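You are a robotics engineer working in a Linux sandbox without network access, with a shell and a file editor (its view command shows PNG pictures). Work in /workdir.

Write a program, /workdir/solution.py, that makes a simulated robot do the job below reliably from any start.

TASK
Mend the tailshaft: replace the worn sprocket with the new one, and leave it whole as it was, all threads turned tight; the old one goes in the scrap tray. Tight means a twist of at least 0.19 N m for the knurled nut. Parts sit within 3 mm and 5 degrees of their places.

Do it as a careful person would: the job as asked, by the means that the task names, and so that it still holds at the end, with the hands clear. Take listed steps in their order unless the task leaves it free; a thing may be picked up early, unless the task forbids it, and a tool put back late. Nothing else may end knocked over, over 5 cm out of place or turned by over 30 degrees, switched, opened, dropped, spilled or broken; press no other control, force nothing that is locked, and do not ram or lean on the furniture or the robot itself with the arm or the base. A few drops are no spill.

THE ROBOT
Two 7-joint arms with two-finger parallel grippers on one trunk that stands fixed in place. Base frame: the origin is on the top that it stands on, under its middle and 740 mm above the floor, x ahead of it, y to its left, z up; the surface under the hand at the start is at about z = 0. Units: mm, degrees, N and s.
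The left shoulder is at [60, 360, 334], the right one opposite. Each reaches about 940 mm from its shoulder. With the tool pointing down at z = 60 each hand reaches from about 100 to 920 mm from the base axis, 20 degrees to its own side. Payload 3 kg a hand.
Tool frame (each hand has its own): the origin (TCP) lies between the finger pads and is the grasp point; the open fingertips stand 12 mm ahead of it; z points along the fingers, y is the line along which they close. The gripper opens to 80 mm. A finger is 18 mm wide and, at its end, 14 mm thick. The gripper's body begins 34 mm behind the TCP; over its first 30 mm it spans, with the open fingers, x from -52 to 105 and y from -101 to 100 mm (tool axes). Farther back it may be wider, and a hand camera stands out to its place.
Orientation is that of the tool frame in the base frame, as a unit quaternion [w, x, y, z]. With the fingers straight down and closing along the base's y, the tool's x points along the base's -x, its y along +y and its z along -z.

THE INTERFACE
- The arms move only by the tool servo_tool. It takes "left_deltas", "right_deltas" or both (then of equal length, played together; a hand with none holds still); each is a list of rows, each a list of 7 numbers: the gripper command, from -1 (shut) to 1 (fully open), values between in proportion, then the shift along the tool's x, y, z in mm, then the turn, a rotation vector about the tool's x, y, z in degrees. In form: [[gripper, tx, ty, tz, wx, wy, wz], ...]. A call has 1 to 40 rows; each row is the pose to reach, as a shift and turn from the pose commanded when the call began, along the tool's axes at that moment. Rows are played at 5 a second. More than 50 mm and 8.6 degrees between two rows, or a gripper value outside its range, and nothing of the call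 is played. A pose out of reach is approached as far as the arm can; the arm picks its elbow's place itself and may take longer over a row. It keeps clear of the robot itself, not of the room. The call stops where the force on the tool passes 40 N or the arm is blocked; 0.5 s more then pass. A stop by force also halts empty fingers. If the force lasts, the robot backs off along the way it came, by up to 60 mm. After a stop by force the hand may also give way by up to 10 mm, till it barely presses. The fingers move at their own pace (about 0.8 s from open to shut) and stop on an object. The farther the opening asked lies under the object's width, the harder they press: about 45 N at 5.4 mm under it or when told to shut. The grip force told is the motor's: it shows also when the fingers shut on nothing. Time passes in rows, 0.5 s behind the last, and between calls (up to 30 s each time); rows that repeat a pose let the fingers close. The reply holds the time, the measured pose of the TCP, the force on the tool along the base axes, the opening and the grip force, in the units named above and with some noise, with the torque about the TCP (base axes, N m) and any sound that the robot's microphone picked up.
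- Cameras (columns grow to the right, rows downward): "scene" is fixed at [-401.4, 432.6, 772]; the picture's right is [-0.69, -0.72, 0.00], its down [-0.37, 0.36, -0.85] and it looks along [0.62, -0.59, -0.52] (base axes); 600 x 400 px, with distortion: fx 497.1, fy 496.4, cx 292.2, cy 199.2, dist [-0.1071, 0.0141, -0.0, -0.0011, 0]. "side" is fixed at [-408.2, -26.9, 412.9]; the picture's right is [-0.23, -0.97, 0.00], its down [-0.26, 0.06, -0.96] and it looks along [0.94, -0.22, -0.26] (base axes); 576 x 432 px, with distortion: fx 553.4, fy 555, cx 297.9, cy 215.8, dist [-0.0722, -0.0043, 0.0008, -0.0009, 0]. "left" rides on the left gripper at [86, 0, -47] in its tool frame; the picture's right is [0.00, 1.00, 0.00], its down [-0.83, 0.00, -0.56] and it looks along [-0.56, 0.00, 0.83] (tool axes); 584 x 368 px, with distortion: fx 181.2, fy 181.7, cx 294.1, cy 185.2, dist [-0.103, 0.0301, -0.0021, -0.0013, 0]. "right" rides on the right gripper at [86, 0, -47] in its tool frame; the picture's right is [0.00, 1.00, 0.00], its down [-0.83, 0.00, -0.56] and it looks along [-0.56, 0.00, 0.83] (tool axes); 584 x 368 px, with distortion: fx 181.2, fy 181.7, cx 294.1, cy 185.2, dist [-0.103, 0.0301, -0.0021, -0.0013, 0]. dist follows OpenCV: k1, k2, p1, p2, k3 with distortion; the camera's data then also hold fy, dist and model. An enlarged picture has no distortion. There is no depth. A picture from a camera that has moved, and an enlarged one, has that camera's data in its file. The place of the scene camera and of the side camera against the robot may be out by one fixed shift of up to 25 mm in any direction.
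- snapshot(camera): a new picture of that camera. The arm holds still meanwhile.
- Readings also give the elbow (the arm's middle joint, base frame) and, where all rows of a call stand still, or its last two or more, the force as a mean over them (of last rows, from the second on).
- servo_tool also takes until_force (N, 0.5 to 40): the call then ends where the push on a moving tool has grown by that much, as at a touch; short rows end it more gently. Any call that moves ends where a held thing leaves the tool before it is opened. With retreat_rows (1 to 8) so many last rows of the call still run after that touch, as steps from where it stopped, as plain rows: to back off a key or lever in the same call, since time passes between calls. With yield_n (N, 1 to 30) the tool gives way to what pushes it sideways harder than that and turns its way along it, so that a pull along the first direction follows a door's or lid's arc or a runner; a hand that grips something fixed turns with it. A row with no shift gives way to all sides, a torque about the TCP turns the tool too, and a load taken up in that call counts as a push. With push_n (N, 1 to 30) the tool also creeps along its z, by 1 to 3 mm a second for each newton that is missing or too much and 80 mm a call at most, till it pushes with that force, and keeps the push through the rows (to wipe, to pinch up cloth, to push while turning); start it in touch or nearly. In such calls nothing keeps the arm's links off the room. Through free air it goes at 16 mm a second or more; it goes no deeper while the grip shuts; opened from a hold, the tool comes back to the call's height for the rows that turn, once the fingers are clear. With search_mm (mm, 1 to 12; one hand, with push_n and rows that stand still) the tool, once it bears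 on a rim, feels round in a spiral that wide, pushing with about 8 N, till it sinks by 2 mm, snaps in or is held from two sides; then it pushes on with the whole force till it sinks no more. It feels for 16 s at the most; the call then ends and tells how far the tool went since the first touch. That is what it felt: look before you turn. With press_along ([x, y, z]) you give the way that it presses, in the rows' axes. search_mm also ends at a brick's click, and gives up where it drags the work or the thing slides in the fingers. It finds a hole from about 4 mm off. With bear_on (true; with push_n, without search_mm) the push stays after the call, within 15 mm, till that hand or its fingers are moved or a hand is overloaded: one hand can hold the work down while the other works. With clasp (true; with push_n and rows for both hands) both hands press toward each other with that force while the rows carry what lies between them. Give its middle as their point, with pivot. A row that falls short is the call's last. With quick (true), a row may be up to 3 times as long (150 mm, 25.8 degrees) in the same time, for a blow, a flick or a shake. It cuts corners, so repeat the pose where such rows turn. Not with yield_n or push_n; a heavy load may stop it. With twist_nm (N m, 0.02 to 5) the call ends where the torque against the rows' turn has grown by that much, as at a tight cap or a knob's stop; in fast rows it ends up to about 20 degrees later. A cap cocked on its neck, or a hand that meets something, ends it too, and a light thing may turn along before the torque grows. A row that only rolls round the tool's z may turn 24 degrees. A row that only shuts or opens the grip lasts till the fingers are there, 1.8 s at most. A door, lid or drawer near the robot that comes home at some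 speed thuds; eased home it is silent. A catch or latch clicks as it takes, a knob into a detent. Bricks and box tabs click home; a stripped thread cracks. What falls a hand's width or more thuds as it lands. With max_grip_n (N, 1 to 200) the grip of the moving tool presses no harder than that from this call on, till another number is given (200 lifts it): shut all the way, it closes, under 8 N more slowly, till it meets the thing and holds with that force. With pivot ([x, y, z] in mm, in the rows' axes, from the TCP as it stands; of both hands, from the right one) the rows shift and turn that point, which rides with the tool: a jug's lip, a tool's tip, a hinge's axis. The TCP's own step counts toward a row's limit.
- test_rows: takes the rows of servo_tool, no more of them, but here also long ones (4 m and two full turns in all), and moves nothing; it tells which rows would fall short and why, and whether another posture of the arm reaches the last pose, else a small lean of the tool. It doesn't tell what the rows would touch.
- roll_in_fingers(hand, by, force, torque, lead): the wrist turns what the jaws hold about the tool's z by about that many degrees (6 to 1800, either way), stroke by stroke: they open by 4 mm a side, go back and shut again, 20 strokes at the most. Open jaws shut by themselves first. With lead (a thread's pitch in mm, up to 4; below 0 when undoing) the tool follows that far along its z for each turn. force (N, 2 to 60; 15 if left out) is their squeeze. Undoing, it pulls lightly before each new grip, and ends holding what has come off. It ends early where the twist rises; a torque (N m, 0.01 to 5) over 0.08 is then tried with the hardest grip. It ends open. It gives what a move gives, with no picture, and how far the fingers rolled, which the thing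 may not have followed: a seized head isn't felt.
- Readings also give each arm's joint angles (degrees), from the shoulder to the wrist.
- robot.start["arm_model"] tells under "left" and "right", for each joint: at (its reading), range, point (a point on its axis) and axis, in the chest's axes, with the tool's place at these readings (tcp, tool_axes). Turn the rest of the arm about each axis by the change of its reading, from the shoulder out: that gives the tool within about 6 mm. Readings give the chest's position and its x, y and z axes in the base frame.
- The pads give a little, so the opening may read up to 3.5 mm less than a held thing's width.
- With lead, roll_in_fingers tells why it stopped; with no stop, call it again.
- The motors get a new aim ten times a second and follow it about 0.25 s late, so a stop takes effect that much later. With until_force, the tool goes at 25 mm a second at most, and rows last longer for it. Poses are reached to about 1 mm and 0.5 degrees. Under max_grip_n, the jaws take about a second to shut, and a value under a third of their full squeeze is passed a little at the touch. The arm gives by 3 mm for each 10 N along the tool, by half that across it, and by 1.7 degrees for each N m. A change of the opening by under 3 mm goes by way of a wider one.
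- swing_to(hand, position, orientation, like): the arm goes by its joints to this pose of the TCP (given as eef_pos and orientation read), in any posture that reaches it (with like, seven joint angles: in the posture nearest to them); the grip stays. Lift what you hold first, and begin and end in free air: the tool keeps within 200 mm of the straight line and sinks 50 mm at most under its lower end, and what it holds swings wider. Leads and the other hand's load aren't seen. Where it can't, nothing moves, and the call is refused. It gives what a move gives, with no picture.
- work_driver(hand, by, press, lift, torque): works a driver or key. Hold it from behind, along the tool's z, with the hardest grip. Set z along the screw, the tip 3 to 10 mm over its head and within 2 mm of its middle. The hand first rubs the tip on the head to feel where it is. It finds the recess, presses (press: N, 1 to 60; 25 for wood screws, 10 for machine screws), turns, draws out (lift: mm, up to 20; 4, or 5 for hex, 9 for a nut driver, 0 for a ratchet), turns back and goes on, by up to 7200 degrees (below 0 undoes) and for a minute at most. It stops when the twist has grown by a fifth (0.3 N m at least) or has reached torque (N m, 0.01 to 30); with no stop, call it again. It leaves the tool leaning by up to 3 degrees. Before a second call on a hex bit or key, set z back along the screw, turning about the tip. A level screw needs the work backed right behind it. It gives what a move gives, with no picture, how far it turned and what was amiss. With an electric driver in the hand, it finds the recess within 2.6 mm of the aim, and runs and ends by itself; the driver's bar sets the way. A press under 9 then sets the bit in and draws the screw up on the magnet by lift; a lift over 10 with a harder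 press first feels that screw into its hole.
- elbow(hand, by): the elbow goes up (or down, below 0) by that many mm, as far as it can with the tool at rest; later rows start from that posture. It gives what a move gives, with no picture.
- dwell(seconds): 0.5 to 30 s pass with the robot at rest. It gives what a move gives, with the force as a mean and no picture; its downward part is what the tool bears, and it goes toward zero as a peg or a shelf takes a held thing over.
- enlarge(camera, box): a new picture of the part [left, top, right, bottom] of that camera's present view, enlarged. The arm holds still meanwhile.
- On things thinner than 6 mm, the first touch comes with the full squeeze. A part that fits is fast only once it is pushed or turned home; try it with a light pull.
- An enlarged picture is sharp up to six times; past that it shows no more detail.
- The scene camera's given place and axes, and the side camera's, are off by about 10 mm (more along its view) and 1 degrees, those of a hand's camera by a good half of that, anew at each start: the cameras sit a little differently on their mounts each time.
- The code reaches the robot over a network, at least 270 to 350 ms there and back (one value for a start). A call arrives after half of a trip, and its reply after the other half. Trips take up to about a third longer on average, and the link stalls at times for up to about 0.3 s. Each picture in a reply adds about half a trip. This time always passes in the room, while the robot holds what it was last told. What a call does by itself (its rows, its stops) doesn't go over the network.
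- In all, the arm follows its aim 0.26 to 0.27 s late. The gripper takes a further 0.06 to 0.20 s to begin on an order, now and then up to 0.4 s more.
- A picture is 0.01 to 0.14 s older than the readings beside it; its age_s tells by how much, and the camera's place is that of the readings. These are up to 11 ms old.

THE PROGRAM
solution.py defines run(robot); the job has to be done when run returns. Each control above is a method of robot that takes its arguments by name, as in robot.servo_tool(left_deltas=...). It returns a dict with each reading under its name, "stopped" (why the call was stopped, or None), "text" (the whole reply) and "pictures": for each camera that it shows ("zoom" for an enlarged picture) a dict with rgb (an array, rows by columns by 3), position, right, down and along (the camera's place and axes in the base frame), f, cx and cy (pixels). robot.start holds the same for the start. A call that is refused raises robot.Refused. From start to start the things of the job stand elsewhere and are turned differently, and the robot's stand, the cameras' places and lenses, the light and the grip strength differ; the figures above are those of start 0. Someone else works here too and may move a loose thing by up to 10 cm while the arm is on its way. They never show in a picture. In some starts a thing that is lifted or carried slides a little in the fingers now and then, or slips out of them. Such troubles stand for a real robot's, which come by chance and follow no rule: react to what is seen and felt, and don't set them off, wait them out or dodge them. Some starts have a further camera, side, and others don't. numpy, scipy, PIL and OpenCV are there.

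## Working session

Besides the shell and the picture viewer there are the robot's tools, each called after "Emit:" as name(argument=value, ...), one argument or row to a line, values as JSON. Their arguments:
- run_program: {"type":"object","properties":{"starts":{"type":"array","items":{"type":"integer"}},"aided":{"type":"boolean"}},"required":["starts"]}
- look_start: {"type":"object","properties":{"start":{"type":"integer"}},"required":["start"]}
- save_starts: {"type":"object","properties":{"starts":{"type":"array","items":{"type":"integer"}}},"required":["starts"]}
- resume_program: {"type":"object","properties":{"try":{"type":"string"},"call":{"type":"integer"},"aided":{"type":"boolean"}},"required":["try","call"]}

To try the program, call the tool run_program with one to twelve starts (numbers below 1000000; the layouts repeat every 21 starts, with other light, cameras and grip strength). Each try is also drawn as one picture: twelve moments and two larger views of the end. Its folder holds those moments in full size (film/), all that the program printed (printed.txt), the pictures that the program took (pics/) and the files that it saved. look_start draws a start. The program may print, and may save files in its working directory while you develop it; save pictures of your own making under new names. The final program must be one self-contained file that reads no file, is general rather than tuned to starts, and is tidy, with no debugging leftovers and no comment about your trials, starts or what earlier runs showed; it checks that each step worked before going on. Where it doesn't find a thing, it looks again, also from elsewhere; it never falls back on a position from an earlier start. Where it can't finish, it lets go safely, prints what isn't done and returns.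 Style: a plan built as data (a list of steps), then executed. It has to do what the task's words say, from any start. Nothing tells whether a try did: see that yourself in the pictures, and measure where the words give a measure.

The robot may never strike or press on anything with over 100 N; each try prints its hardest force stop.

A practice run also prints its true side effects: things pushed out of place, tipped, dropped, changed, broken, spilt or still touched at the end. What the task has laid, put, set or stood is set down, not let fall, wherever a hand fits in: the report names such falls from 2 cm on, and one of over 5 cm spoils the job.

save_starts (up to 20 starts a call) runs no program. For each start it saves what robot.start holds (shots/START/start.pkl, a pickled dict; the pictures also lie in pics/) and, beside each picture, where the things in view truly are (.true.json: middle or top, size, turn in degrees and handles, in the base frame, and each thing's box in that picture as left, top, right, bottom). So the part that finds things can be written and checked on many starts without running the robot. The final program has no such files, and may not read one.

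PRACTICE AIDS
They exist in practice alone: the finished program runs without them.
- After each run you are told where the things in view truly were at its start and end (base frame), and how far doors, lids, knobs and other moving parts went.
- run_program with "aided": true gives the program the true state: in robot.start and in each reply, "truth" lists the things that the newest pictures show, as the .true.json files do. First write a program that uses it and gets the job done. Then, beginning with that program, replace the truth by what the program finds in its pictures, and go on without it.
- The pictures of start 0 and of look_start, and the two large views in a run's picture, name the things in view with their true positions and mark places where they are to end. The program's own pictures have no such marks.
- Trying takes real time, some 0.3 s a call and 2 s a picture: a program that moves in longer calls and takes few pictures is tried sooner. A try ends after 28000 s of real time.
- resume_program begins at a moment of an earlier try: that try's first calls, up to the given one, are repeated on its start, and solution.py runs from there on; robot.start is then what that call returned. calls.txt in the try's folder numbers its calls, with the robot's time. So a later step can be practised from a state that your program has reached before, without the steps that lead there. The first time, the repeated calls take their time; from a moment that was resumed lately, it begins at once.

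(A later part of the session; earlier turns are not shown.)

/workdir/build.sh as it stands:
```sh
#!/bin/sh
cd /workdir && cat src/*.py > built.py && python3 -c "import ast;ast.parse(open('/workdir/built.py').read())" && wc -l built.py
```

View /workdir/runs/041_start128/film.png

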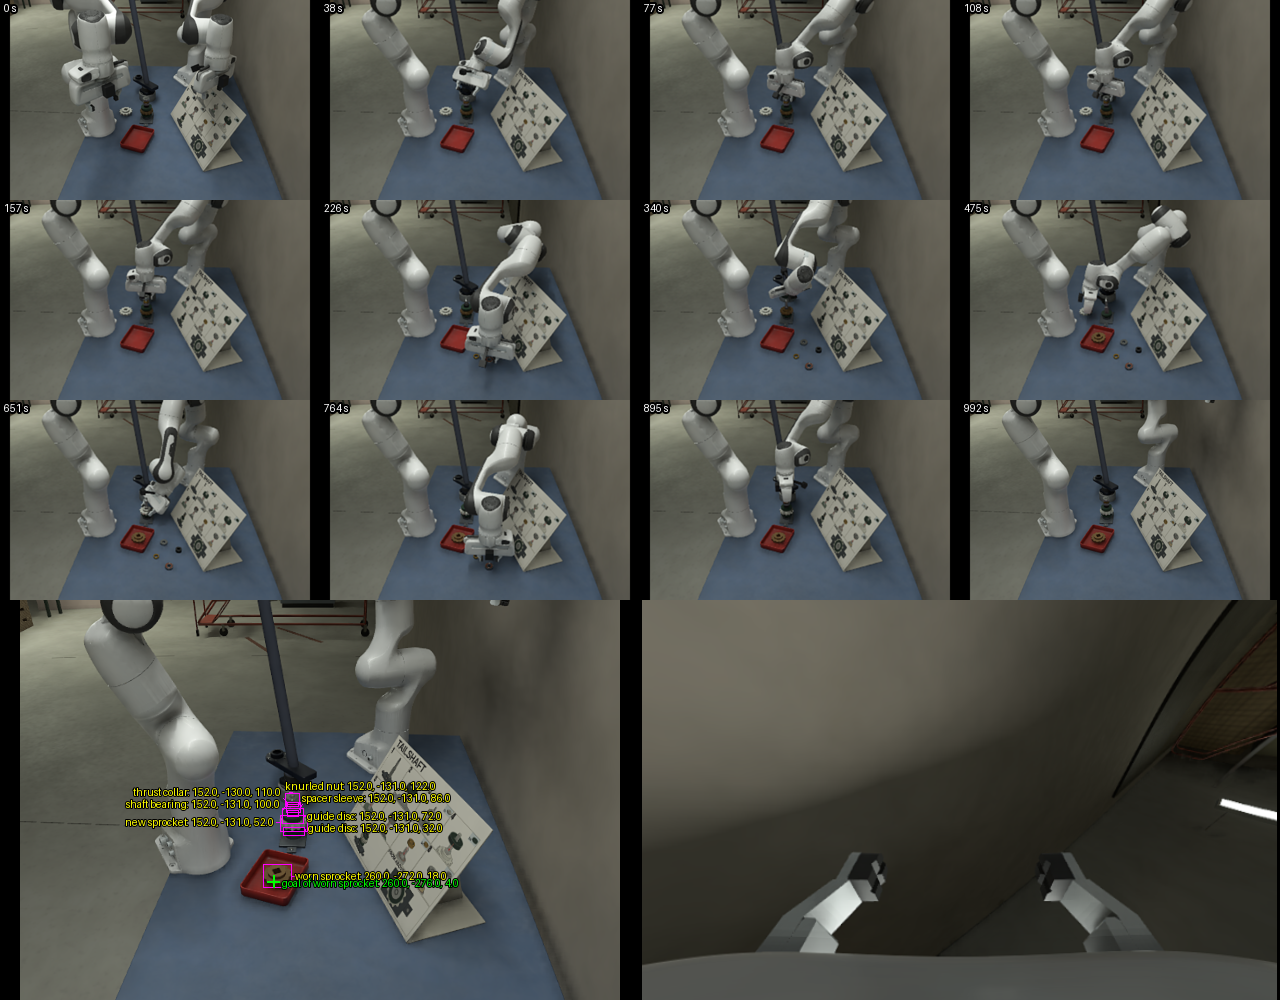

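Emit:
run_program(
  starts=[136,137,138,139,140,141,142,143,144,145,146,147],
)

```text
start 136: the program ran to its end; ended at 765 s after 317 calls; force stops 0; side effects: none; picture: runs/042_start136/film.png
truly, at the start (base frame, mm): guide disc middle [223.0, -202.0, 32.0], turned -45.0 degrees; new sprocket middle [152.0, 86.0, 14.0], turned 69.0 degrees; guide disc middle [223.0, -202.0, 72.0], turned -45.0 degrees; spacer sleeve middle [223.0, -202.0, 86.0], turned -45.0 degrees; shaft bearing middle [223.0, -202.0, 100.0], turned -45.0 degrees; thrust collar middle [223.0, -202.0, 110.0], turned -45.0 degrees; knurled nut middle [223.0, -202.0, 122.0], turned -45.0 degrees; worn sprocket middle [223.0, -202.0, 52.0], turned -45.0 degrees; scrap tray top [448.0, -339.0, 4.0], turned -63.0 degrees; leaflet middle [468.0, -39.0, 133.0], turned -45.0 degrees; scrap tray middle [448.0, -339.0, 15.0], turned -63.0 degrees
truly, at the end (base frame, mm): guide disc middle [223.0, -202.0, 32.0], turned -46.0 degrees; new sprocket middle [222.0, -202.0, 52.0], turned 45.0 degrees; guide disc middle [222.0, -202.0, 72.0], turned -135.0 degrees; spacer sleeve middle [223.0, -202.0, 86.0], turned -87.0 degrees; shaft bearing middle [223.0, -201.0, 100.0], turned -90.0 degrees; thrust collar middle [222.0, -201.0, 110.0], turned -8.0 degrees; knurled nut middle [223.0, -202.0, 122.0], turned 34.0 degrees; worn sprocket middle [448.0, -337.0, 18.0], turned -139.0 degrees; scrap tray top [448.0, -339.0, 4.0], turned -63.0 degrees
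The tailshaft is mended.

start 137: the program ran to its end; ended at 731 s after 292 calls; force stops 0; side effects: none; picture: runs/042_start137/film.png
truly, at the start (base frame, mm): guide disc middle [223.0, 202.0, 32.0], turned -135.0 degrees; new sprocket middle [310.0, 338.0, 14.0], turned 168.0 degrees; guide disc middle [223.0, 202.0, 72.0], turned -135.0 degrees; spacer sleeve middle [223.0, 202.0, 86.0], turned -135.0 degrees; shaft bearing middle [223.0, 202.0, 100.0], turned -135.0 degrees; thrust collar middle [223.0, 202.0, 110.0], turned -135.0 degrees; knurled nut middle [223.0, 202.0, 122.0], turned -135.0 degrees; worn sprocket middle [223.0, 202.0, 52.0], turned -135.0 degrees; scrap tray top [66.0, 162.0, 4.0], turned -138.0 degrees
truly, at the end (base frame, mm): guide disc middle [223.0, 202.0, 32.0], turned -135.0 degrees; new sprocket middle [223.0, 202.0, 52.0], turned -135.0 degrees; guide disc middle [223.0, 201.0, 72.0], turned 45.0 degrees; spacer sleeve middle [223.0, 202.0, 86.0], turned 46.0 degrees; shaft bearing middle [223.0, 201.0, 100.0], turned -120.0 degrees; thrust collar middle [222.0, 201.0, 110.0], turned -120.0 degrees; knurled nut middle [223.0, 202.0, 122.0], turned 114.0 degrees; worn sprocket middle [61.0, 154.0, 18.0], turned 133.0 degrees; scrap tray top [66.0, 162.0, 4.0], turned -138.0 degrees
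The tailshaft is mended.

start 138: the program ran to its end; ended at 692 s after 276 calls; force stops 1, the hardest at 40 N; side effects: none; picture: runs/042_start138/film.png
truly, at the start (base frame, mm): guide disc middle [165.0, -50.0, 32.0], turned -90.0 degrees; new sprocket middle [194.0, 171.0, 14.0], turned -16.0 degrees; guide disc middle [165.0, -50.0, 72.0], turned -90.0 degrees; spacer sleeve middle [165.0, -50.0, 86.0], turned -90.0 degrees; shaft bearing middle [165.0, -50.0, 100.0], turned -90.0 degrees; thrust collar middle [165.0, -50.0, 110.0], turned -90.0 degrees; knurled nut middle [165.0, -50.0, 122.0], turned -90.0 degrees; worn sprocket middle [165.0, -50.0, 52.0], turned -90.0 degrees; scrap tray top [272.0, -204.0, 4.0], turned -101.0 degrees; leaflet middle [549.0, -33.0, 133.0], turned -96.0 degrees
truly, at the end (base frame, mm): guide disc middle [165.0, -50.0, 32.0], turned -90.0 degrees; new sprocket middle [165.0, -50.0, 52.0], turned 0.0 degrees; guide disc middle [165.0, -50.0, 72.0], turned -90.0 degrees; spacer sleeve middle [165.0, -50.0, 86.0], turned -79.0 degrees; shaft bearing middle [165.0, -50.0, 100.0], turned -120.0 degrees; thrust collar middle [165.0, -50.0, 110.0], turned -64.0 degrees; knurled nut middle [165.0, -50.0, 122.0], turned 22.0 degrees; worn sprocket middle [276.0, -207.0, 18.0], turned -149.0 degrees; scrap tray top [272.0, -204.0, 4.0], turned -101.0 degrees
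The tailshaft is mended.

start 139: the program ran to its end; ended at 870 s after 359 calls; force stops 0; side effects: none; picture: runs/042_start139/film.png
truly, at the start (base frame, mm): guide disc middle [131.0, 11.0, 32.0], turned 45.0 degrees; new sprocket middle [-81.0, -208.0, 14.0], turned 137.0 degrees; guide disc middle [131.0, 11.0, 72.0], turned 45.0 degrees; spacer sleeve middle [131.0, 11.0, 86.0], turned 45.0 degrees; shaft bearing middle [131.0, 11.0, 100.0], turned 45.0 degrees; thrust collar middle [131.0, 11.0, 110.0], turned 45.0 degrees; knurled nut middle [131.0, 11.0, 122.0], turned 45.0 degrees; worn sprocket middle [131.0, 11.0, 52.0], turned 45.0 degrees; scrap tray top [289.0, 59.0, 4.0], turned 31.0 degrees
truly, at the end (base frame, mm): guide disc middle [131.0, 11.0, 32.0], turned 45.0 degrees; new sprocket middle [131.0, 11.0, 52.0], turned 45.0 degrees; guide disc middle [131.0, 11.0, 72.0], turned 44.0 degrees; spacer sleeve middle [131.0, 11.0, 86.0], turned 75.0 degrees; shaft bearing middle [131.0, 11.0, 100.0], turned 31.0 degrees; thrust collar middle [131.0, 11.0, 110.0], turned 20.0 degrees; knurled nut middle [131.0, 11.0, 122.0], turned 102.0 degrees; worn sprocket middle [284.0, 55.0, 18.0], turned 30.0 degrees; scrap tray top [289.0, 59.0, 4.0], turned 31.0 degrees
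The tailshaft is mended.

start 140: the program ran to its end; ended at 723 s after 298 calls; force stops 0; side effects: none; picture: runs/042_start140/film.png
truly, at the start (base frame, mm): guide disc middle [223.0, 202.0, 32.0], turned -135.0 degrees; new sprocket middle [196.0, 430.0, 14.0], turned -36.0 degrees; guide disc middle [223.0, 202.0, 72.0], turned -135.0 degrees; spacer sleeve middle [223.0, 202.0, 86.0], turned -135.0 degrees; shaft bearing middle [223.0, 202.0, 100.0], turned -135.0 degrees; thrust collar middle [223.0, 202.0, 110.0], turned -135.0 degrees; knurled nut middle [223.0, 202.0, 122.0], turned -135.0 degrees; worn sprocket middle [223.0, 202.0, 52.0], turned -135.0 degrees; scrap tray top [64.0, 164.0, 4.0], turned -141.0 degrees
truly, at the end (base frame, mm): guide disc middle [223.0, 202.0, 32.0], turned -136.0 degrees; new sprocket middle [223.0, 201.0, 52.0], turned -45.0 degrees; guide disc middle [223.0, 202.0, 72.0], turned -135.0 degrees; spacer sleeve middle [223.0, 201.0, 86.0], turned -150.0 degrees; shaft bearing middle [223.0, 201.0, 100.0], turned -60.0 degrees; thrust collar middle [223.0, 202.0, 110.0], turned -150.0 degrees; knurled nut middle [223.0, 202.0, 122.0], turned 62.0 degrees; worn sprocket middle [69.0, 164.0, 18.0], turned 121.0 degrees; scrap tray top [64.0, 164.0, 4.0], turned -141.0 degrees
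The tailshaft is mended.

start 141: the program ran to its end; ended at 932 s after 357 calls; force stops 0; side effects: none; picture: runs/042_start141/film.png
truly, at the start (base frame, mm): guide disc middle [223.0, -202.0, 32.0], turned -45.0 degrees; new sprocket middle [278.0, -129.0, 14.0], turned 129.0 degrees; guide disc middle [223.0, -202.0, 72.0], turned -45.0 degrees; spacer sleeve middle [223.0, -202.0, 86.0], turned -45.0 degrees; shaft bearing middle [223.0, -202.0, 100.0], turned -45.0 degrees; thrust collar middle [223.0, -202.0, 110.0], turned -45.0 degrees; knurled nut middle [223.0, -202.0, 122.0], turned -45.0 degrees; worn sprocket middle [223.0, -202.0, 52.0], turned -45.0 degrees; scrap tray top [393.0, -329.0, 4.0], turned -74.0 degrees; leaflet middle [476.0, -26.0, 133.0], turned -27.0 degrees; scrap tray middle [393.0, -329.0, 15.0], turned -74.0 degrees
truly, at the end (base frame, mm): guide disc middle [223.0, -202.0, 32.0], turned -45.0 degrees; new sprocket middle [223.0, -202.0, 52.0], turned -135.0 degrees; guide disc middle [223.0, -202.0, 72.0], turned -45.0 degrees; spacer sleeve middle [222.0, -202.0, 86.0], turned -53.0 degrees; shaft bearing middle [223.0, -202.0, 100.0], turned -30.0 degrees; thrust collar middle [223.0, -202.0, 110.0], turned -58.0 degrees; knurled nut middle [223.0, -202.0, 122.0], turned 39.0 degrees; worn sprocket middle [391.0, -330.0, 18.0], turned 28.0 degrees; scrap tray top [393.0, -329.0, 4.0], turned -74.0 degrees
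The tailshaft is mended.

start 142: the program ran to its end; ended at 771 s after 312 calls; force stops 0; side effects: none; picture: runs/042_start142/film.png
truly, at the start (base frame, mm): guide disc middle [223.0, -202.0, 32.0], turned -45.0 degrees; new sprocket middle [79.0, -142.0, 14.0], turned -112.0 degrees; guide disc middle [223.0, -202.0, 72.0], turned -45.0 degrees; spacer sleeve middle [223.0, -202.0, 86.0], turned -45.0 degrees; shaft bearing middle [223.0, -202.0, 100.0], turned -45.0 degrees; thrust collar middle [223.0, -202.0, 110.0], turned -45.0 degrees; knurled nut middle [223.0, -202.0, 122.0], turned -45.0 degrees; worn sprocket middle [223.0, -202.0, 52.0], turned -45.0 degrees; scrap tray top [401.0, -312.0, 4.0], turned -81.0 degrees; leaflet middle [487.0, 27.0, 133.0], turned -34.0 degrees; scrap tray middle [401.0, -312.0, 15.0], turned -81.0 degrees
truly, at the end (base frame, mm): guide disc middle [223.0, -202.0, 32.0], turned -45.0 degrees; new sprocket middle [223.0, -202.0, 52.0], turned -136.0 degrees; guide disc middle [223.0, -201.0, 72.0], turned 134.0 degrees; spacer sleeve middle [223.0, -202.0, 86.0], turned -90.0 degrees; shaft bearing middle [223.0, -201.0, 100.0], turned 60.0 degrees; thrust collar middle [223.0, -202.0, 110.0], turned -45.0 degrees; knurled nut middle [223.0, -202.0, 122.0], turned -45.0 degrees; worn sprocket middle [398.0, -308.0, 18.0], turned 148.0 degrees; scrap tray top [401.0, -312.0, 4.0], turned -81.0 degrees
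The tailshaft is mended.

start 143: the program ran to its end; ended at 727 s after 307 calls; force stops 1, the hardest at 40 N; side effects: none; picture: runs/042_start143/film.png
truly, at the start (base frame, mm): guide disc middle [223.0, 202.0, 32.0], turned -135.0 degrees; new sprocket middle [317.0, 302.0, 14.0], turned 138.0 degrees; guide disc middle [223.0, 202.0, 72.0], turned -135.0 degrees; spacer sleeve middle [223.0, 202.0, 86.0], turned -135.0 degrees; shaft bearing middle [223.0, 202.0, 100.0], turned -135.0 degrees; thrust collar middle [223.0, 202.0, 110.0], turned -135.0 degrees; knurled nut middle [223.0, 202.0, 122.0], turned -135.0 degrees; worn sprocket middle [223.0, 202.0, 52.0], turned -135.0 degrees; scrap tray top [38.0, 179.0, 4.0], turned -116.0 degrees
truly, at the end (base frame, mm): guide disc middle [223.0, 202.0, 32.0], turned -135.0 degrees; new sprocket middle [223.0, 201.0, 52.0], turned 136.0 degrees; guide disc middle [223.0, 202.0, 72.0], turned -136.0 degrees; spacer sleeve middle [223.0, 202.0, 86.0], turned -165.0 degrees; shaft bearing middle [222.0, 202.0, 100.0], turned -136.0 degrees; thrust collar middle [222.0, 202.0, 110.0], turned -164.0 degrees; knurled nut middle [223.0, 202.0, 122.0], turned -104.0 degrees; worn sprocket middle [39.0, 178.0, 18.0], turned 146.0 degrees; scrap tray top [38.0, 179.0, 4.0], turned -116.0 degrees
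The tailshaft is mended.

start 144: the program ran to its end; ended at 732 s after 307 calls; force stops 0; side effects: none; picture: runs/042_start144/film.png
truly, at the start (base frame, mm): guide disc middle [215.0, 100.0, 32.0], turned -90.0 degrees; new sprocket middle [116.0, 26.0, 14.0], turned -98.0 degrees; guide disc middle [215.0, 100.0, 72.0], turned -90.0 degrees; spacer sleeve middle [215.0, 100.0, 86.0], turned -90.0 degrees; shaft bearing middle [215.0, 100.0, 100.0], turned -90.0 degrees; thrust collar middle [215.0, 100.0, 110.0], turned -90.0 degrees; knurled nut middle [215.0, 100.0, 122.0], turned -90.0 degrees; worn sprocket middle [215.0, 100.0, 52.0], turned -90.0 degrees; scrap tray top [186.0, -164.0, 4.0], turned -78.0 degrees; leaflet middle [585.0, -21.0, 133.0], turned -99.0 degrees
truly, at the end (base frame, mm): guide disc middle [215.0, 100.0, 32.0], turned -91.0 degrees; new sprocket middle [215.0, 100.0, 52.0], turned -1.0 degrees; guide disc middle [215.0, 100.0, 72.0], turned -88.0 degrees; spacer sleeve middle [215.0, 100.0, 86.0], turned -139.0 degrees; shaft bearing middle [215.0, 100.0, 100.0], turned -105.0 degrees; thrust collar middle [216.0, 100.0, 110.0], turned -142.0 degrees; knurled nut middle [215.0, 100.0, 122.0], turned 148.0 degrees; worn sprocket middle [181.0, -147.0, 18.0], turned -74.0 degrees; scrap tray top [186.0, -164.0, 4.0], turned -78.0 degrees
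The tailshaft is mended.

start 145: the program ran to its end; ended at 675 s after 288 calls; force stops 0; side effects: none; picture: runs/042_start145/film.png
truly, at the start (base frame, mm): guide disc middle [215.0, -50.0, 32.0], turned -90.0 degrees; new sprocket middle [205.0, 71.0, 14.0], turned -16.0 degrees; guide disc middle [215.0, -50.0, 72.0], turned -90.0 degrees; spacer sleeve middle [215.0, -50.0, 86.0], turned -90.0 degrees; shaft bearing middle [215.0, -50.0, 100.0], turned -90.0 degrees; thrust collar middle [215.0, -50.0, 110.0], turned -90.0 degrees; knurled nut middle [215.0, -50.0, 122.0], turned -90.0 degrees; worn sprocket middle [215.0, -50.0, 52.0], turned -90.0 degrees; scrap tray top [357.0, -214.0, 4.0], turned -75.0 degrees; leaflet middle [582.0, -100.0, 133.0], turned -89.0 degrees; scrap tray middle [357.0, -214.0, 15.0], turned -75.0 degrees
truly, at the end (base frame, mm): guide disc middle [215.0, -50.0, 32.0], turned -90.0 degrees; new sprocket middle [215.0, -50.0, 52.0], turned 0.0 degrees; guide disc middle [215.0, -50.0, 72.0], turned 180.0 degrees; spacer sleeve middle [216.0, -50.0, 86.0], turned -76.0 degrees; shaft bearing middle [215.0, -50.0, 100.0], turned -105.0 degrees; thrust collar middle [216.0, -50.0, 110.0], turned -98.0 degrees; knurled nut middle [215.0, -50.0, 122.0], turned 27.0 degrees; worn sprocket middle [355.0, -207.0, 18.0], turned -1.0 degrees; scrap tray top [357.0, -214.0, 4.0], turned -75.0 degrees
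The tailshaft is mended.

start 146: the program ran to its end; ended at 732 s after 312 calls; force stops 0; side effects: none; picture: runs/042_start146/film.png
truly, at the start (base frame, mm): guide disc middle [223.0, -202.0, 32.0], turned -45.0 degrees; new sprocket middle [178.0, -54.0, 14.0], turned 106.0 degrees; guide disc middle [223.0, -202.0, 72.0], turned -45.0 degrees; spacer sleeve middle [223.0, -202.0, 86.0], turned -45.0 degrees; shaft bearing middle [223.0, -202.0, 100.0], turned -45.0 degrees; thrust collar middle [223.0, -202.0, 110.0], turned -45.0 degrees; knurled nut middle [223.0, -202.0, 122.0], turned -45.0 degrees; worn sprocket middle [223.0, -202.0, 52.0], turned -45.0 degrees; scrap tray top [451.0, -316.0, 4.0], turned -54.0 degrees; leaflet middle [481.0, -2.0, 133.0], turned -53.0 degrees; scrap tray middle [451.0, -316.0, 15.0], turned -54.0 degrees
truly, at the end (base frame, mm): guide disc middle [223.0, -202.0, 32.0], turned -47.0 degrees; new sprocket middle [223.0, -202.0, 52.0], turned 135.0 degrees; guide disc middle [223.0, -202.0, 72.0], turned -45.0 degrees; spacer sleeve middle [223.0, -202.0, 86.0], turned -52.0 degrees; shaft bearing middle [223.0, -201.0, 100.0], turned -45.0 degrees; thrust collar middle [223.0, -201.0, 110.0], turned -60.0 degrees; knurled nut middle [223.0, -202.0, 122.0], turned 73.0 degrees; worn sprocket middle [444.0, -322.0, 18.0], turned -168.0 degrees; scrap tray top [451.0, -316.0, 4.0], turned -54.0 degrees
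The tailshaft is mended.

start 147: the program ran to its end; ended at 652 s after 277 calls; force stops 0; side effects: none; picture: runs/042_start147/film.png
truly, at the start (base frame, mm): guide disc middle [223.0, -202.0, 32.0], turned -45.0 degrees; new sprocket middle [289.0, -107.0, 14.0], turned -156.0 degrees; guide disc middle [223.0, -202.0, 72.0], turned -45.0 degrees; spacer sleeve middle [223.0, -202.0, 86.0], turned -45.0 degrees; shaft bearing middle [223.0, -202.0, 100.0], turned -45.0 degrees; thrust collar middle [223.0, -202.0, 110.0], turned -45.0 degrees; knurled nut middle [223.0, -202.0, 122.0], turned -45.0 degrees; worn sprocket middle [223.0, -202.0, 52.0], turned -45.0 degrees; scrap tray top [370.0, -308.0, 4.0], turned -46.0 degrees; leaflet middle [507.0, 10.0, 133.0], turned -62.0 degrees; scrap tray middle [370.0, -308.0, 15.0], turned -46.0 degrees
truly, at the end (base frame, mm): guide disc middle [223.0, -202.0, 32.0], turned -45.0 degrees; new sprocket middle [223.0, -202.0, 52.0], turned -134.0 degrees; guide disc middle [223.0, -201.0, 72.0], turned -45.0 degrees; spacer sleeve middle [223.0, -202.0, 86.0], turned -59.0 degrees; shaft bearing middle [223.0, -202.0, 100.0], turned 30.0 degrees; thrust collar middle [222.0, -201.0, 110.0], turned -9.0 degrees; knurled nut middle [223.0, -202.0, 122.0], turned 15.0 degrees; worn sprocket middle [363.0, -311.0, 18.0], turned -91.0 degrees; scrap tray top [370.0, -308.0, 4.0], turned -46.0 degrees
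The tailshaft is mended.
```

```bash
cd /workdir && ./mk.sh "JPG=1" && md5sum solution.py built.py dev/built_041.py && cat mk.sh && sed -n 1900,2034p built.py
```

```text
2034 built.py
a2a85b4444e79912525fba3128e99c91  solution.py
5774ba7b2a82866b60bc24d8b297654d  built.py
5774ba7b2a82866b60bc24d8b297654d  dev/built_041.py
#!/bin/sh
# usage: ./mk.sh [extra python appended]
cd /workdir && ./build.sh && (cat built.py dev/log.py; echo "$1") > solution.py
                return self.let_go(stance, self.room.places[SHAFT] + [0, 0, min(height, THREAD_START - 0.3), 0])
            self.slide(hand, stance.pose[2] + 10, 10)
        raise Trouble("the nut's thread does not take")

    def tighten(self):
        """Run the nut down, turn it tight, and see that it is on its seat."""
        self.bring(NUT, SHAFT)
        place, seat = self.room.places[NUT], PARTS[NUT].seat
        stance, half = self.reach_nut(place[2])
        hand, travel, twisted = stance.hand, PITCH * half / 180, None
        while place[2] - travel > seat + 0.2 and not twisted:
            self.grip_nut(stance, half, place[2] - travel / 2, 12)
            twisted = self.turn_nut(stance, -half, twist_nm=0.12)
            place[2] -= travel
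        self.hold, angle = None, min(2 * half, 150)
        for _ in range(int((place[2] - seat + 3 * PITCH) / travel)):
            self.arms.opening[hand] = NUT_OPENING
            self.arms.play(hand, self.rolling(stance, half, place[2] + NUT_TCP))
            if "twist" in (self.arms.twist(hand, angle, TWIST) or ""):
                break
            place[2] = max(place[2] - PITCH * angle / 360, seat)
        else:
            raise Trouble("the nut turns on and does not get tight")
        self.slide(hand, stance.pose[2] + stance.rise, 10)
        self.search(NUT)
        if self.room.places[NUT][2] > seat + 1:
            self.bring(NUT, BENCH)
            raise Trouble("the nut got tight above its seat")

    def is_at(self, name, goal):
        room = self.room
        if name in room.lost or name not in room.places:
            return False
        place = room.places[name]
        if goal == SHAFT:
            highest = THREAD_START if name == NUT else PARTS[name].seat + 1
            return room.at_shaft(place) and place[2] < highest and name not in room.unfelt
        if goal == TRAY:
            return room.in_tray(place)
        return room.lies[name] == UPRIGHT and place[2] == 0

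    def recover(self):
        """After a trouble: get the hand clear, with its part if that is loose, and doubt what lay near."""
        room, arms, hand = self.room, self.arms, self.hand
        here = arms.pose(hand)
        if self.hold and self.hold.name in room.places:
            room.lost.add(self.hold.name)
            self.hold = None
        if not self.hold:
            arms.set_jaws(hand, arms.width(hand) + 16 if arms.width(hand) > 15 else 50)
        near = [name for name, place in room.places.items() if np.hypot(*(place[:2] - here[:2])) < 30]
        top = SHAFT_TOP + 60 if SHAFT in near else 90
        if here[2] < top:
            self.slide(hand, top, 20)
        room.lost.update(name for name in near if name in PARTS and not room.on_shaft(name))

    def bring(self, name, goal):
        """Get a part to its goal, by way of the bench where one hold won't do."""
        room, detour, target = self.room, 45, BENCH
        for _ in range(24):
            if self.hold and target != SHAFT:
                self.set_down(target)
            elif self.hold:
                self.start_nut() if name == NUT else self.slide_on()
            elif name in room.lost:
                self.search(name)
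            elif self.is_at(name, goal):
                return
            elif name == NUT and room.on_shaft(NUT):
                self.unscrew()
            else:
                hold, stance, direct = self.best_grasp(name, goal, detour) or (None, None, None)
                if hold is None:
                    self.drag(name)
                elif self.pick(hold, stance):
                    target, detour = (goal, detour) if direct else (BENCH, 2 * detour)
        raise Trouble(f"the {name} did not get there")

    def make_sure(self, name, goal):
        """Look whether a part is still at its goal, and bring it back if it is not."""
        if not self.hold:
            self.search(name)
        self.bring(name, goal)

    def carry_out(self, step):
        """Do a step, and again after a mishap."""
        self.room.leaflet_margin = LEAFLET_MARGIN
        for tries_left in reversed(range(step.tries)):
            try:
                return step.action(self, *step.arguments)
            except Trouble as trouble:
                if not tries_left or isinstance(trouble, Lost):
                    raise
                print(f"Trying again, as {trouble}.")
                with suppress(Trouble):
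                    self.recover()

    def stand_clear(self):
        """Lay down what is still held, and take both hands away from the work."""
        if self.hold or self.main:
            with suppress(Trouble):
                if self.hold:
                    self.recover()
                for _ in range(5):
                    if self.hold:
                        self.set_down(BENCH)
        for hand in (self.hand, other(self.hand)):
            with suppress(Trouble):
                self.retire(hand)


Step = namedtuple("Step", "text action arguments tries")
OVER_SPROCKET = (NUT, COLLAR, BEARING, SLEEVE, DISC)
PLAN = [
    Step("find the things", Mender.survey, (), 2),
    Step("measure the shaft", Mender.get_ready, (), 2),
    *(Step(f"take the {name} off", Mender.bring, (name, BENCH), 7) for name in OVER_SPROCKET),
    Step(f"lay the {WORN} in the {TRAY}", Mender.bring, (WORN, TRAY), 7),
    *(Step(f"put the {name} on", Mender.bring, (name, SHAFT), 7) for name in (NEW, *reversed(OVER_SPROCKET))),
    Step(f"tighten the {NUT}", Mender.tighten, (), 4),
    Step(f"see that the {WORN} still lies in the {TRAY}", Mender.make_sure, (WORN, TRAY), 3),
]


def run(robot):
    mender = Mender(robot)
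    for index, step in enumerate(PLAN):
        try:
            mender.carry_out(step)
        except Trouble as trouble:
            print(f"Stopped, as {trouble}. Not done: " + "; ".join(left.text for left in PLAN[index:]) + ".")
            break
    else:
        print("The tailshaft is mended.")
    mender.stand_clear()
```

Emit:
run_program(
  starts=[127,138,143,128,134],
)

```text
start 127: the program ran to its end; ended at 668 s after 285 calls; force stops 0; side effects: none; picture: runs/043_start127/film.png
truly, at the start (base frame, mm): guide disc middle [215.0, 0.0, 32.0], turned -90.0 degrees; new sprocket middle [327.0, 212.0, 14.0], turned -127.0 degrees; guide disc middle [215.0, 0.0, 72.0], turned -90.0 degrees; spacer sleeve middle [215.0, 0.0, 86.0], turned -90.0 degrees; shaft bearing middle [215.0, 0.0, 100.0], turned -90.0 degrees; thrust collar middle [215.0, 0.0, 110.0], turned -90.0 degrees; knurled nut middle [215.0, 0.0, 122.0], turned -90.0 degrees; worn sprocket middle [215.0, 0.0, 52.0], turned -90.0 degrees; scrap tray top [220.0, -212.0, 4.0], turned -101.0 degrees; leaflet middle [555.0, 98.0, 133.0], turned -73.0 degrees
truly, at the end (base frame, mm): guide disc middle [215.0, 0.0, 32.0], turned -90.0 degrees; new sprocket middle [215.0, 0.0, 52.0], turned -92.0 degrees; guide disc middle [215.0, 0.0, 72.0], turned -90.0 degrees; spacer sleeve middle [215.0, 0.0, 86.0], turned -136.0 degrees; shaft bearing middle [215.0, 1.0, 100.0], turned -61.0 degrees; thrust collar middle [215.0, -1.0, 110.0], turned 38.0 degrees; knurled nut middle [215.0, 0.0, 122.0], turned 13.0 degrees; worn sprocket middle [224.0, -212.0, 18.0], turned 151.0 degrees; scrap tray top [220.0, -212.0, 4.0], turned -101.0 degrees
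The tailshaft is mended.

start 138: the program ran to its end; ended at 711 s after 284 calls; force stops 0; side effects: none; picture: runs/043_start138/film.png
truly, at the start (base frame, mm): guide disc middle [165.0, -50.0, 32.0], turned -90.0 degrees; new sprocket middle [194.0, 171.0, 14.0], turned -16.0 degrees; guide disc middle [165.0, -50.0, 72.0], turned -90.0 degrees; spacer sleeve middle [165.0, -50.0, 86.0], turned -90.0 degrees; shaft bearing middle [165.0, -50.0, 100.0], turned -90.0 degrees; thrust collar middle [165.0, -50.0, 110.0], turned -90.0 degrees; knurled nut middle [165.0, -50.0, 122.0], turned -90.0 degrees; worn sprocket middle [165.0, -50.0, 52.0], turned -90.0 degrees; scrap tray top [272.0, -204.0, 4.0], turned -101.0 degrees; leaflet middle [549.0, -33.0, 133.0], turned -96.0 degrees
truly, at the end (base frame, mm): guide disc middle [165.0, -50.0, 32.0], turned -90.0 degrees; new sprocket middle [165.0, -50.0, 52.0], turned 0.0 degrees; guide disc middle [165.0, -50.0, 72.0], turned -90.0 degrees; spacer sleeve middle [165.0, -50.0, 86.0], turned -89.0 degrees; shaft bearing middle [165.0, -50.0, 100.0], turned -76.0 degrees; thrust collar middle [165.0, -50.0, 110.0], turned -97.0 degrees; knurled nut middle [165.0, -50.0, 122.0], turned 15.0 degrees; worn sprocket middle [276.0, -206.0, 18.0], turned -134.0 degrees; scrap tray top [272.0, -204.0, 4.0], turned -101.0 degrees
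The tailshaft is mended.

start 143: the program ran to its end; ended at 705 s after 291 calls; force stops 0; side effects: none; picture: runs/043_start143/film.png
truly, at the start (base frame, mm): guide disc middle [223.0, 202.0, 32.0], turned -135.0 degrees; new sprocket middle [317.0, 302.0, 14.0], turned 138.0 degrees; guide disc middle [223.0, 202.0, 72.0], turned -135.0 degrees; spacer sleeve middle [223.0, 202.0, 86.0], turned -135.0 degrees; shaft bearing middle [223.0, 202.0, 100.0], turned -135.0 degrees; thrust collar middle [223.0, 202.0, 110.0], turned -135.0 degrees; knurled nut middle [223.0, 202.0, 122.0], turned -135.0 degrees; worn sprocket middle [223.0, 202.0, 52.0], turned -135.0 degrees; scrap tray top [38.0, 179.0, 4.0], turned -116.0 degrees
truly, at the end (base frame, mm): guide disc middle [223.0, 202.0, 32.0], turned -135.0 degrees; new sprocket middle [223.0, 202.0, 52.0], turned 135.0 degrees; guide disc middle [223.0, 201.0, 72.0], turned -135.0 degrees; spacer sleeve middle [223.0, 201.0, 86.0], turned -166.0 degrees; shaft bearing middle [223.0, 201.0, 100.0], turned -150.0 degrees; thrust collar middle [222.0, 202.0, 110.0], turned -159.0 degrees; knurled nut middle [223.0, 202.0, 122.0], turned 40.0 degrees; worn sprocket middle [51.0, 189.0, 18.0], turned 135.0 degrees; scrap tray top [38.0, 179.0, 4.0], turned -116.0 degrees
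The tailshaft is mended.

start 128: the program ran to its end; ended at 873 s after 355 calls; force stops 0; side effects: none; picture: runs/043_start128/film.png
truly, at the start (base frame, mm): guide disc middle [152.0, -131.0, 32.0], turned -45.0 degrees; new sprocket middle [41.0, -189.0, 14.0], turned 33.0 degrees; guide disc middle [152.0, -131.0, 72.0], turned -45.0 degrees; spacer sleeve middle [152.0, -131.0, 86.0], turned -45.0 degrees; shaft bearing middle [152.0, -131.0, 100.0], turned -45.0 degrees; thrust collar middle [152.0, -131.0, 110.0], turned -45.0 degrees; knurled nut middle [152.0, -131.0, 122.0], turned -45.0 degrees; worn sprocket middle [152.0, -131.0, 52.0], turned -45.0 degrees; scrap tray top [260.0, -276.0, 4.0], turned -61.0 degrees; leaflet middle [446.0, -17.0, 133.0], turned -25.0 degrees; scrap tray middle [260.0, -276.0, 15.0], turned -61.0 degrees
truly, at the end (base frame, mm): guide disc middle [152.0, -131.0, 32.0], turned -45.0 degrees; new sprocket middle [152.0, -131.0, 52.0], turned 45.0 degrees; guide disc middle [152.0, -131.0, 72.0], turned -45.0 degrees; spacer sleeve middle [152.0, -131.0, 86.0], turned -60.0 degrees; shaft bearing middle [152.0, -131.0, 100.0], turned -49.0 degrees; thrust collar middle [152.0, -131.0, 110.0], turned -108.0 degrees; knurled nut middle [152.0, -131.0, 122.0], turned 128.0 degrees; worn sprocket middle [262.0, -274.0, 18.0], turned -16.0 degrees; scrap tray top [260.0, -276.0, 4.0], turned -61.0 degrees
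Trying again, as the new sprocket has left the fingers.
The tailshaft is mended.

start 134: the program ran to its end; ended at 859 s after 371 calls; force stops 0; side effects: none; picture: runs/043_start134/film.png
truly, at the start (base frame, mm): guide disc middle [215.0, 0.0, 32.0], turned -90.0 degrees; new sprocket middle [100.0, -24.0, 14.0], turned 89.0 degrees; guide disc middle [215.0, 0.0, 72.0], turned -90.0 degrees; spacer sleeve middle [215.0, 0.0, 86.0], turned -90.0 degrees; shaft bearing middle [215.0, 0.0, 100.0], turned -90.0 degrees; thrust collar middle [215.0, 0.0, 110.0], turned -90.0 degrees; knurled nut middle [215.0, 0.0, 122.0], turned -90.0 degrees; worn sprocket middle [215.0, 0.0, 52.0], turned -90.0 degrees; scrap tray top [269.0, -249.0, 4.0], turned -105.0 degrees; leaflet middle [546.0, -100.0, 133.0], turned -97.0 degrees; scrap tray middle [269.0, -249.0, 15.0], turned -105.0 degrees
truly, at the end (base frame, mm): guide disc middle [215.0, 0.0, 32.0], turned -90.0 degrees; new sprocket middle [215.0, 0.0, 52.0], turned -90.0 degrees; guide disc middle [215.0, 0.0, 72.0], turned -90.0 degrees; spacer sleeve middle [215.0, 0.0, 86.0], turned -90.0 degrees; shaft bearing middle [215.0, 0.0, 100.0], turned -105.0 degrees; thrust collar middle [215.0, 0.0, 110.0], turned -172.0 degrees; knurled nut middle [215.0, 0.0, 122.0], turned 110.0 degrees; worn sprocket middle [265.0, -269.0, 18.0], turned -94.0 degrees; scrap tray top [269.0, -249.0, 4.0], turned -105.0 degrees
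Trying again, as the knurled nut has left the fingers.
The tailshaft is mended.
```

```bash
cd /workdir && cp dev/built_041.py solution.py && md5sum solution.py && awk '{$1="";$2="";$3=""; print}' runs/041_start127/calls.txt | sort | uniq -c; grep -l "force on the tool passed" runs/03[0-9]_*/log.txt runs/043*/log.txt 2>/dev/null | while read f; do echo "== $f"; grep -B3 -A1 "force on the tool passed" $f | cut -c1-230 | head -12; done | head -120
```

```text
5774ba7b2a82866b60bc24d8b297654d  solution.py
      5    dwell
     22    enlarge
      2    roll_in_fingers
    170    servo_tool
      7    snapshot
     49    swing_to
     28    test_rows
== runs/030_start46/log.txt
 209.1   #89 servo_tool l deltas=1 until_force=4 [222.2 -201.7 137.8 -156.3 -0.0] w 35.5 F [-0.1 1.0 0.3] STOP stopped in row 1 (left hand): touch 
 210.2   #90 servo_tool l deltas=1 until_force=20 [222.2 -201.7 137.8 -156.3 -0.0] w 35.5 F [0.5 0.4 -0.1]  
 214.4   #91 servo_tool l deltas=11 max_grip_n=30.0 [222.5 -201.8 138.1 35.7 -0.0] w 35.0 F [-0.6 -0.6 0.7]  
 215.8   #92 servo_tool l deltas=9 [222.8 -201.6 138.1 48.3 -0.3] w 35.2 F [0.6 -0.1 -0.5] STOP stopped in row 4 (left hand): the force on the tool passed its limit at 40 N (the readings are from after the stop); the commanded pos
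 217.1   #93 servo_tool l deltas=1 until_force=4 [222.8 -201.6 138.1 48.2 -0.3] w 35.2 F [0.3 0.2 0.2] STOP stopped in row 1 (left hand): touch 
== runs/034_start106/log.txt
 163.9   #67 servo_tool l deltas=1 until_force=20 [215.4 0.3 138.2 54.3 0.2] w 34.6 F [1.0 4.2 1.4]  
 168.2   #68 servo_tool l deltas=10 max_grip_n=30.0 [215.0 -0.9 138.0 -93.9 0.1] w 34.6 F [-0.7 -0.2 -0.1]  
 169.6   #69 servo_tool l deltas=3 [215.1 -0.9 138.0 -114.3 0.2] w 34.5 F [-1.2 -3.2 0.1]  
 172.1   #70 servo_tool l deltas=9 [214.4 -0.1 138.1 9.5 0.0] w 34.5 F [0.1 0.8 0.4] STOP stopped in row 9 (left hand): the force on the tool passed its limit at 40 N (the readings are from after the stop); the commanded pose is n
 173.4   #71 servo_tool l deltas=1 until_force=4 [214.4 -0.1 138.1 9.5 -0.1] w 34.5 F [0.4 -0.7 -0.1] STOP stopped in row 1 (left hand): touch 
--
 184.4   #77 servo_tool l deltas=1 until_force=20 [214.9 -0.3 139.0 54.8 -0.1] w 35.5 F [0.0 0.9 -0.5]  
 188.3   #78 servo_tool l deltas=10 max_grip_n=30.0 [214.5 -0.6 138.2 -93.4 0.2] w 35.4 F [-0.3 -0.7 -0.5]  
 189.7   #79 servo_tool l deltas=3 [214.6 -0.7 138.2 -113.3 0.4] w 35.4 F [-0.7 -1.0 -0.2]  
 192.7   #80 servo_tool l deltas=9 [215.0 -0.1 136.5 46.0 0.0] w 35.5 F [-0.2 -1.2 0.2] STOP stopped in row 9 (left hand): the force on the tool passed its limit at 40 N (the readings are from after the stop); the commanded pose i
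 193.9   #81 servo_tool l deltas=1 until_force=4 [215.0 -0.1 136.4 45.9 0.0] w 35.5 F [-0.1 -0.2 -0.1] STOP stopped in row 1 (left hand): touch 
 195.0   #82 servo_tool l deltas=1 until_force=20 [215.0 -0.1 136.4 45.8 0.0] w 35.5 F [-0.1 0.0 0.5]  
== runs/034_start107/log.txt
 164.0   #64 servo_tool l deltas=1 until_force=20 [152.1 -130.8 138.5 69.2 0.3] w 34.9 F [-0.6 6.9 1.6]  
 168.5   #65 servo_tool l deltas=10 max_grip_n=30.0 [152.5 -131.4 138.0 -79.0 0.0] w 34.3 F [-0.2 0.1 0.7]  
 169.9   #66 servo_tool l deltas=3 [152.2 -131.1 138.0 -99.2 0.2] w 34.8 F [-1.7 0.4 0.3]  
 172.6   #67 servo_tool l deltas=9 [151.3 -131.4 137.6 37.4 -0.4] w 35.0 F [-0.2 1.3 -0.3] STOP stopped in row 9 (left hand): the force on the tool passed its limit at 40 N (the readings are from after the stop); the commanded pos
 173.9   #68 servo_tool l deltas=1 until_force=4 [151.3 -131.4 137.6 37.3 -0.4] w 35.0 F [0.5 -0.8 -0.8] STOP stopped in row 1 (left hand): touch 
== runs/034_start108/log.txt
 567.7   #239 swing_to l  [222.1 -201.1 159.4 120.2 0.0] w 34.8 F [-1.2 -0.1 -1.1] q [67, 20, 7, 120, -3, 41, 16]  
 567.7   #240 test_rows l deltas=1   
 570.2   #241 servo_tool l deltas=6 [221.8 -201.2 159.1 -156.7 0.0] w 34.8 F [-0.4 0.5 -1.2]  
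 572.6   #242 servo_tool l deltas=7 until_force=3 [222.4 -201.7 138.8 -156.1 0.2] w 34.8 F [0.2 -0.7 -0.5] STOP stopped in row 7 (left hand): the force on the tool passed its limit at 40 N (the readings are from after the stop); t
 575.9   #243 servo_tool l deltas=10 push_n=4 [222.9 -201.3 137.8 36.3 -0.1] w 34.8 F [1.7 -1.7 1.6]  
== runs/035_start34/log.txt
 308.2   #137 servo_tool l deltas=4 until_force=5 [129.8 10.9 127.9 -0.2 -0.2] w 47.5 F [0.8 0.8 -0.5]  
 311.2   #138 servo_tool l deltas=6 max_grip_n=45 [130.3 11.5 127.7 -54.1 0.0] w 11.4 F [1.6 1.8 0.7]  
 311.2 TROUBLE in unscrew : the jaws closed to 11 mm on the knurled nut
 312.9   #139 swing_to l  [130.3 11.4 127.7 -53.6 -0.3] w 11.5 F [0.3 1.9 -0.1] q [-25, 68, 91, 157, -80, 70, -104] WANTED [-25.6 55.5 102.8 146.8 -71.5 73.9 -100.6] STOP stopped (left hand): the force on the tool passed its limit
 312.9 end {'scrap tray': '[286.0 50.0 0.0 32.3]', 'tailshaft': '[129.9 11.0 0.0 45.4]', 'new sprocket': '[-75.5 -214.3 0.0 -42.8]', 'thrust collar': '[129.9 11.0 106.0 45.4]', 'shaft bearing': '[129.9 11.0 94.0 45.4]', 'spacer sl
== runs/037_start12/log.txt
 227.8   #95 enlarge l  pic 12  
 227.8     match knurled nut from [339.6 0.4 0.0 0.0] -> [341.0 -0.3 0.0 0.0] q 0.43 true [341.0, 0.0, 8.0] yaw -105.0 tilt 0 upright
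 234.8   #96 servo_tool l deltas=10 until_force=2 [339.8 1.1 27.4 -14.9 0.0] w 0.0 F [0.3 -0.1 0.3] STOP stopped in row 9 (left hand): touch cpu 3.2
 236.6   #97 servo_tool l deltas=12 push_n=4 [345.0 4.5 27.3 -14.8 -0.1] w 0.0 F [0.0 -0.4 0.3] STOP stopped in row 5 (left hand): the force on the tool passed its limit at 40 N (the readings are from after the stop); the commande
 239.2   #98 servo_tool l deltas=4 until_force=10 [345.1 4.2 68.6 -14.9 -0.1] w 0.0 F [0.3 -0.2 -0.3]  
== runs/037_start5/log.txt
 239.6   #102 enlarge l  pic 17  
 239.6     match knurled nut from [380.5 -181.3 0.0 0.0] -> [380.9 -180.8 0.0 0.0] q 0.64 true [380.0, -181.0, 8.0] yaw -10.0 tilt 0 upright
 243.5   #103 servo_tool l deltas=10 until_force=2 [380.5 -181.3 27.4 45.0 0.0] w 0.0 F [0.6 0.3 0.1] STOP stopped in row 9 (left hand): touch 
 245.5   #104 servo_tool l deltas=12 push_n=4 [391.8 -182.1 27.5 45.2 0.0] w 1.2 F [1.3 -0.3 0.1] STOP stopped in row 6 (left hand): the force on the tool passed its limit at 40 N (the readings are from after the stop); the comman
 248.0   #105 servo_tool l deltas=4 until_force=10 [391.1 -180.9 67.1 45.1 0.0] w 0.0 F [0.0 0.0 0.7]  
--
 282.7   #129 enlarge l  pic 27  
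 282.7     match shaft bearing from [340.4 79.0 0.0 0.0] -> [340.2 79.7 0.0 0.0] q 0.67 true [340.0, 80.0, 6.0] yaw -75.0 tilt 0 upright
 286.4   #130 servo_tool l deltas=10 until_force=2 [340.6 79.5 24.1 150.0 0.0] w 0.1 F [0.1 0.3 0.3] STOP stopped in row 8 (left hand): touch 
 289.4   #131 servo_tool l deltas=12 push_n=4 [363.5 93.1 24.4 150.1 -0.0] w 14.3 F [0.0 -0.2 0.6] STOP stopped in row 11 (left hand): the force on the tool passed its limit at 40 N (the readings are from after the stop); the comm
 291.9   #132 servo_tool l deltas=4 until_force=10 [363.2 93.6 63.9 150.0 -0.1] w 0.0 F [-0.3 0.9 0.6]  
--
== runs/038_start2/log.txt
1193.6   #580 swing_to l  [223.0 -157.9 69.9 -159.9 29.9] w 0.0 F [0.4 0.1 0.2] q [58, 28, 9, 124, 43, 40, 50]  
1193.6   #581 test_rows l deltas=1   
1197.6   #582 servo_tool l deltas=13 until_force=2 [223.7 -158.1 30.1 -160.0 29.9] w 0.0 F [0.5 0.8 0.3] STOP stopped in row 12 (left hand): touch 
1199.5   #583 servo_tool l deltas=16 push_n=4 [231.9 -153.2 29.5 -160.1 29.9] w 0.1 F [1.5 0.5 3.8] STOP stopped in row 6 (left hand): the force on the tool passed its limit at 40 N (the readings are from after the stop); the comm
1202.1   #584 servo_tool l deltas=5 until_force=10 [231.6 -155.6 68.4 -160.1 29.9] w 0.0 F [0.1 0.5 -0.8]  
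--
1211.4   #591 swing_to l  [223.8 -159.1 70.2 -169.9 30.1] w 0.0 F [-0.1 -0.2 -0.3] q [66, 29, 0, 120, 42, 47, 42]  
1211.4   #592 test_rows l deltas=1   
1215.4   #593 servo_tool l deltas=13 until_force=2 [223.8 -158.4 30.1 -170.0 30.2] w 0.0 F [-0.5 0.3 1.0] STOP stopped in row 12 (left hand): touch 
1217.0   #594 servo_tool l deltas=16 push_n=4 [230.9 -156.0 30.1 -170.1 30.2] w 0.1 F [1.3 0.2 3.0] STOP stopped in row 5 (left hand): the force on the tool passed its limit at 40 N (the readings are from after the stop); the comm
1219.7   #595 servo_tool l deltas=5 until_force=10 [230.0 -156.4 69.3 -170.1 30.2] w 0.1 F [0.0 0.0 0.2]  
== runs/039_start12/log.txt
 769.9   #342 servo_tool l deltas=5 [164.5 -50.6 159.5 5.3 -0.1] w 35.6 F [0.8 0.0 -0.7]  
 772.1   #343 servo_tool l deltas=7 until_force=3 [164.6 -50.3 144.1 5.8 -0.1] w 35.6 F [-0.6 0.8 0.6] STOP stopped in row 5 (left hand): touch 
 772.1 feel_in ('left',)
 776.9   #344 servo_tool l deltas=2 push_n=8 search_mm=4 [162.7 -50.7 134.8 6.3 0.4] w 35.4 F [-0.1 0.1 -1.2] STOP stopped in row 2 (left hand): the force on the tool passed its limit at 40 N (the readings are from after the stop)
 778.7   #345 servo_tool l deltas=8 push_n=4 [162.8 -49.8 134.9 -9.8 0.1] w 35.4 F [-1.5 0.1 1.7] STOP stopped in row 4 (left hand): the force on the tool passed its limit at 40 N (the readings are from after the stop); the comman
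 779.9   #346 servo_tool l deltas=1 until_force=4 [162.8 -49.7 135.0 -9.8 0.1] w 35.4 F [0.2 0.4 0.7] STOP stopped in row 1 (left hand): touch 
```

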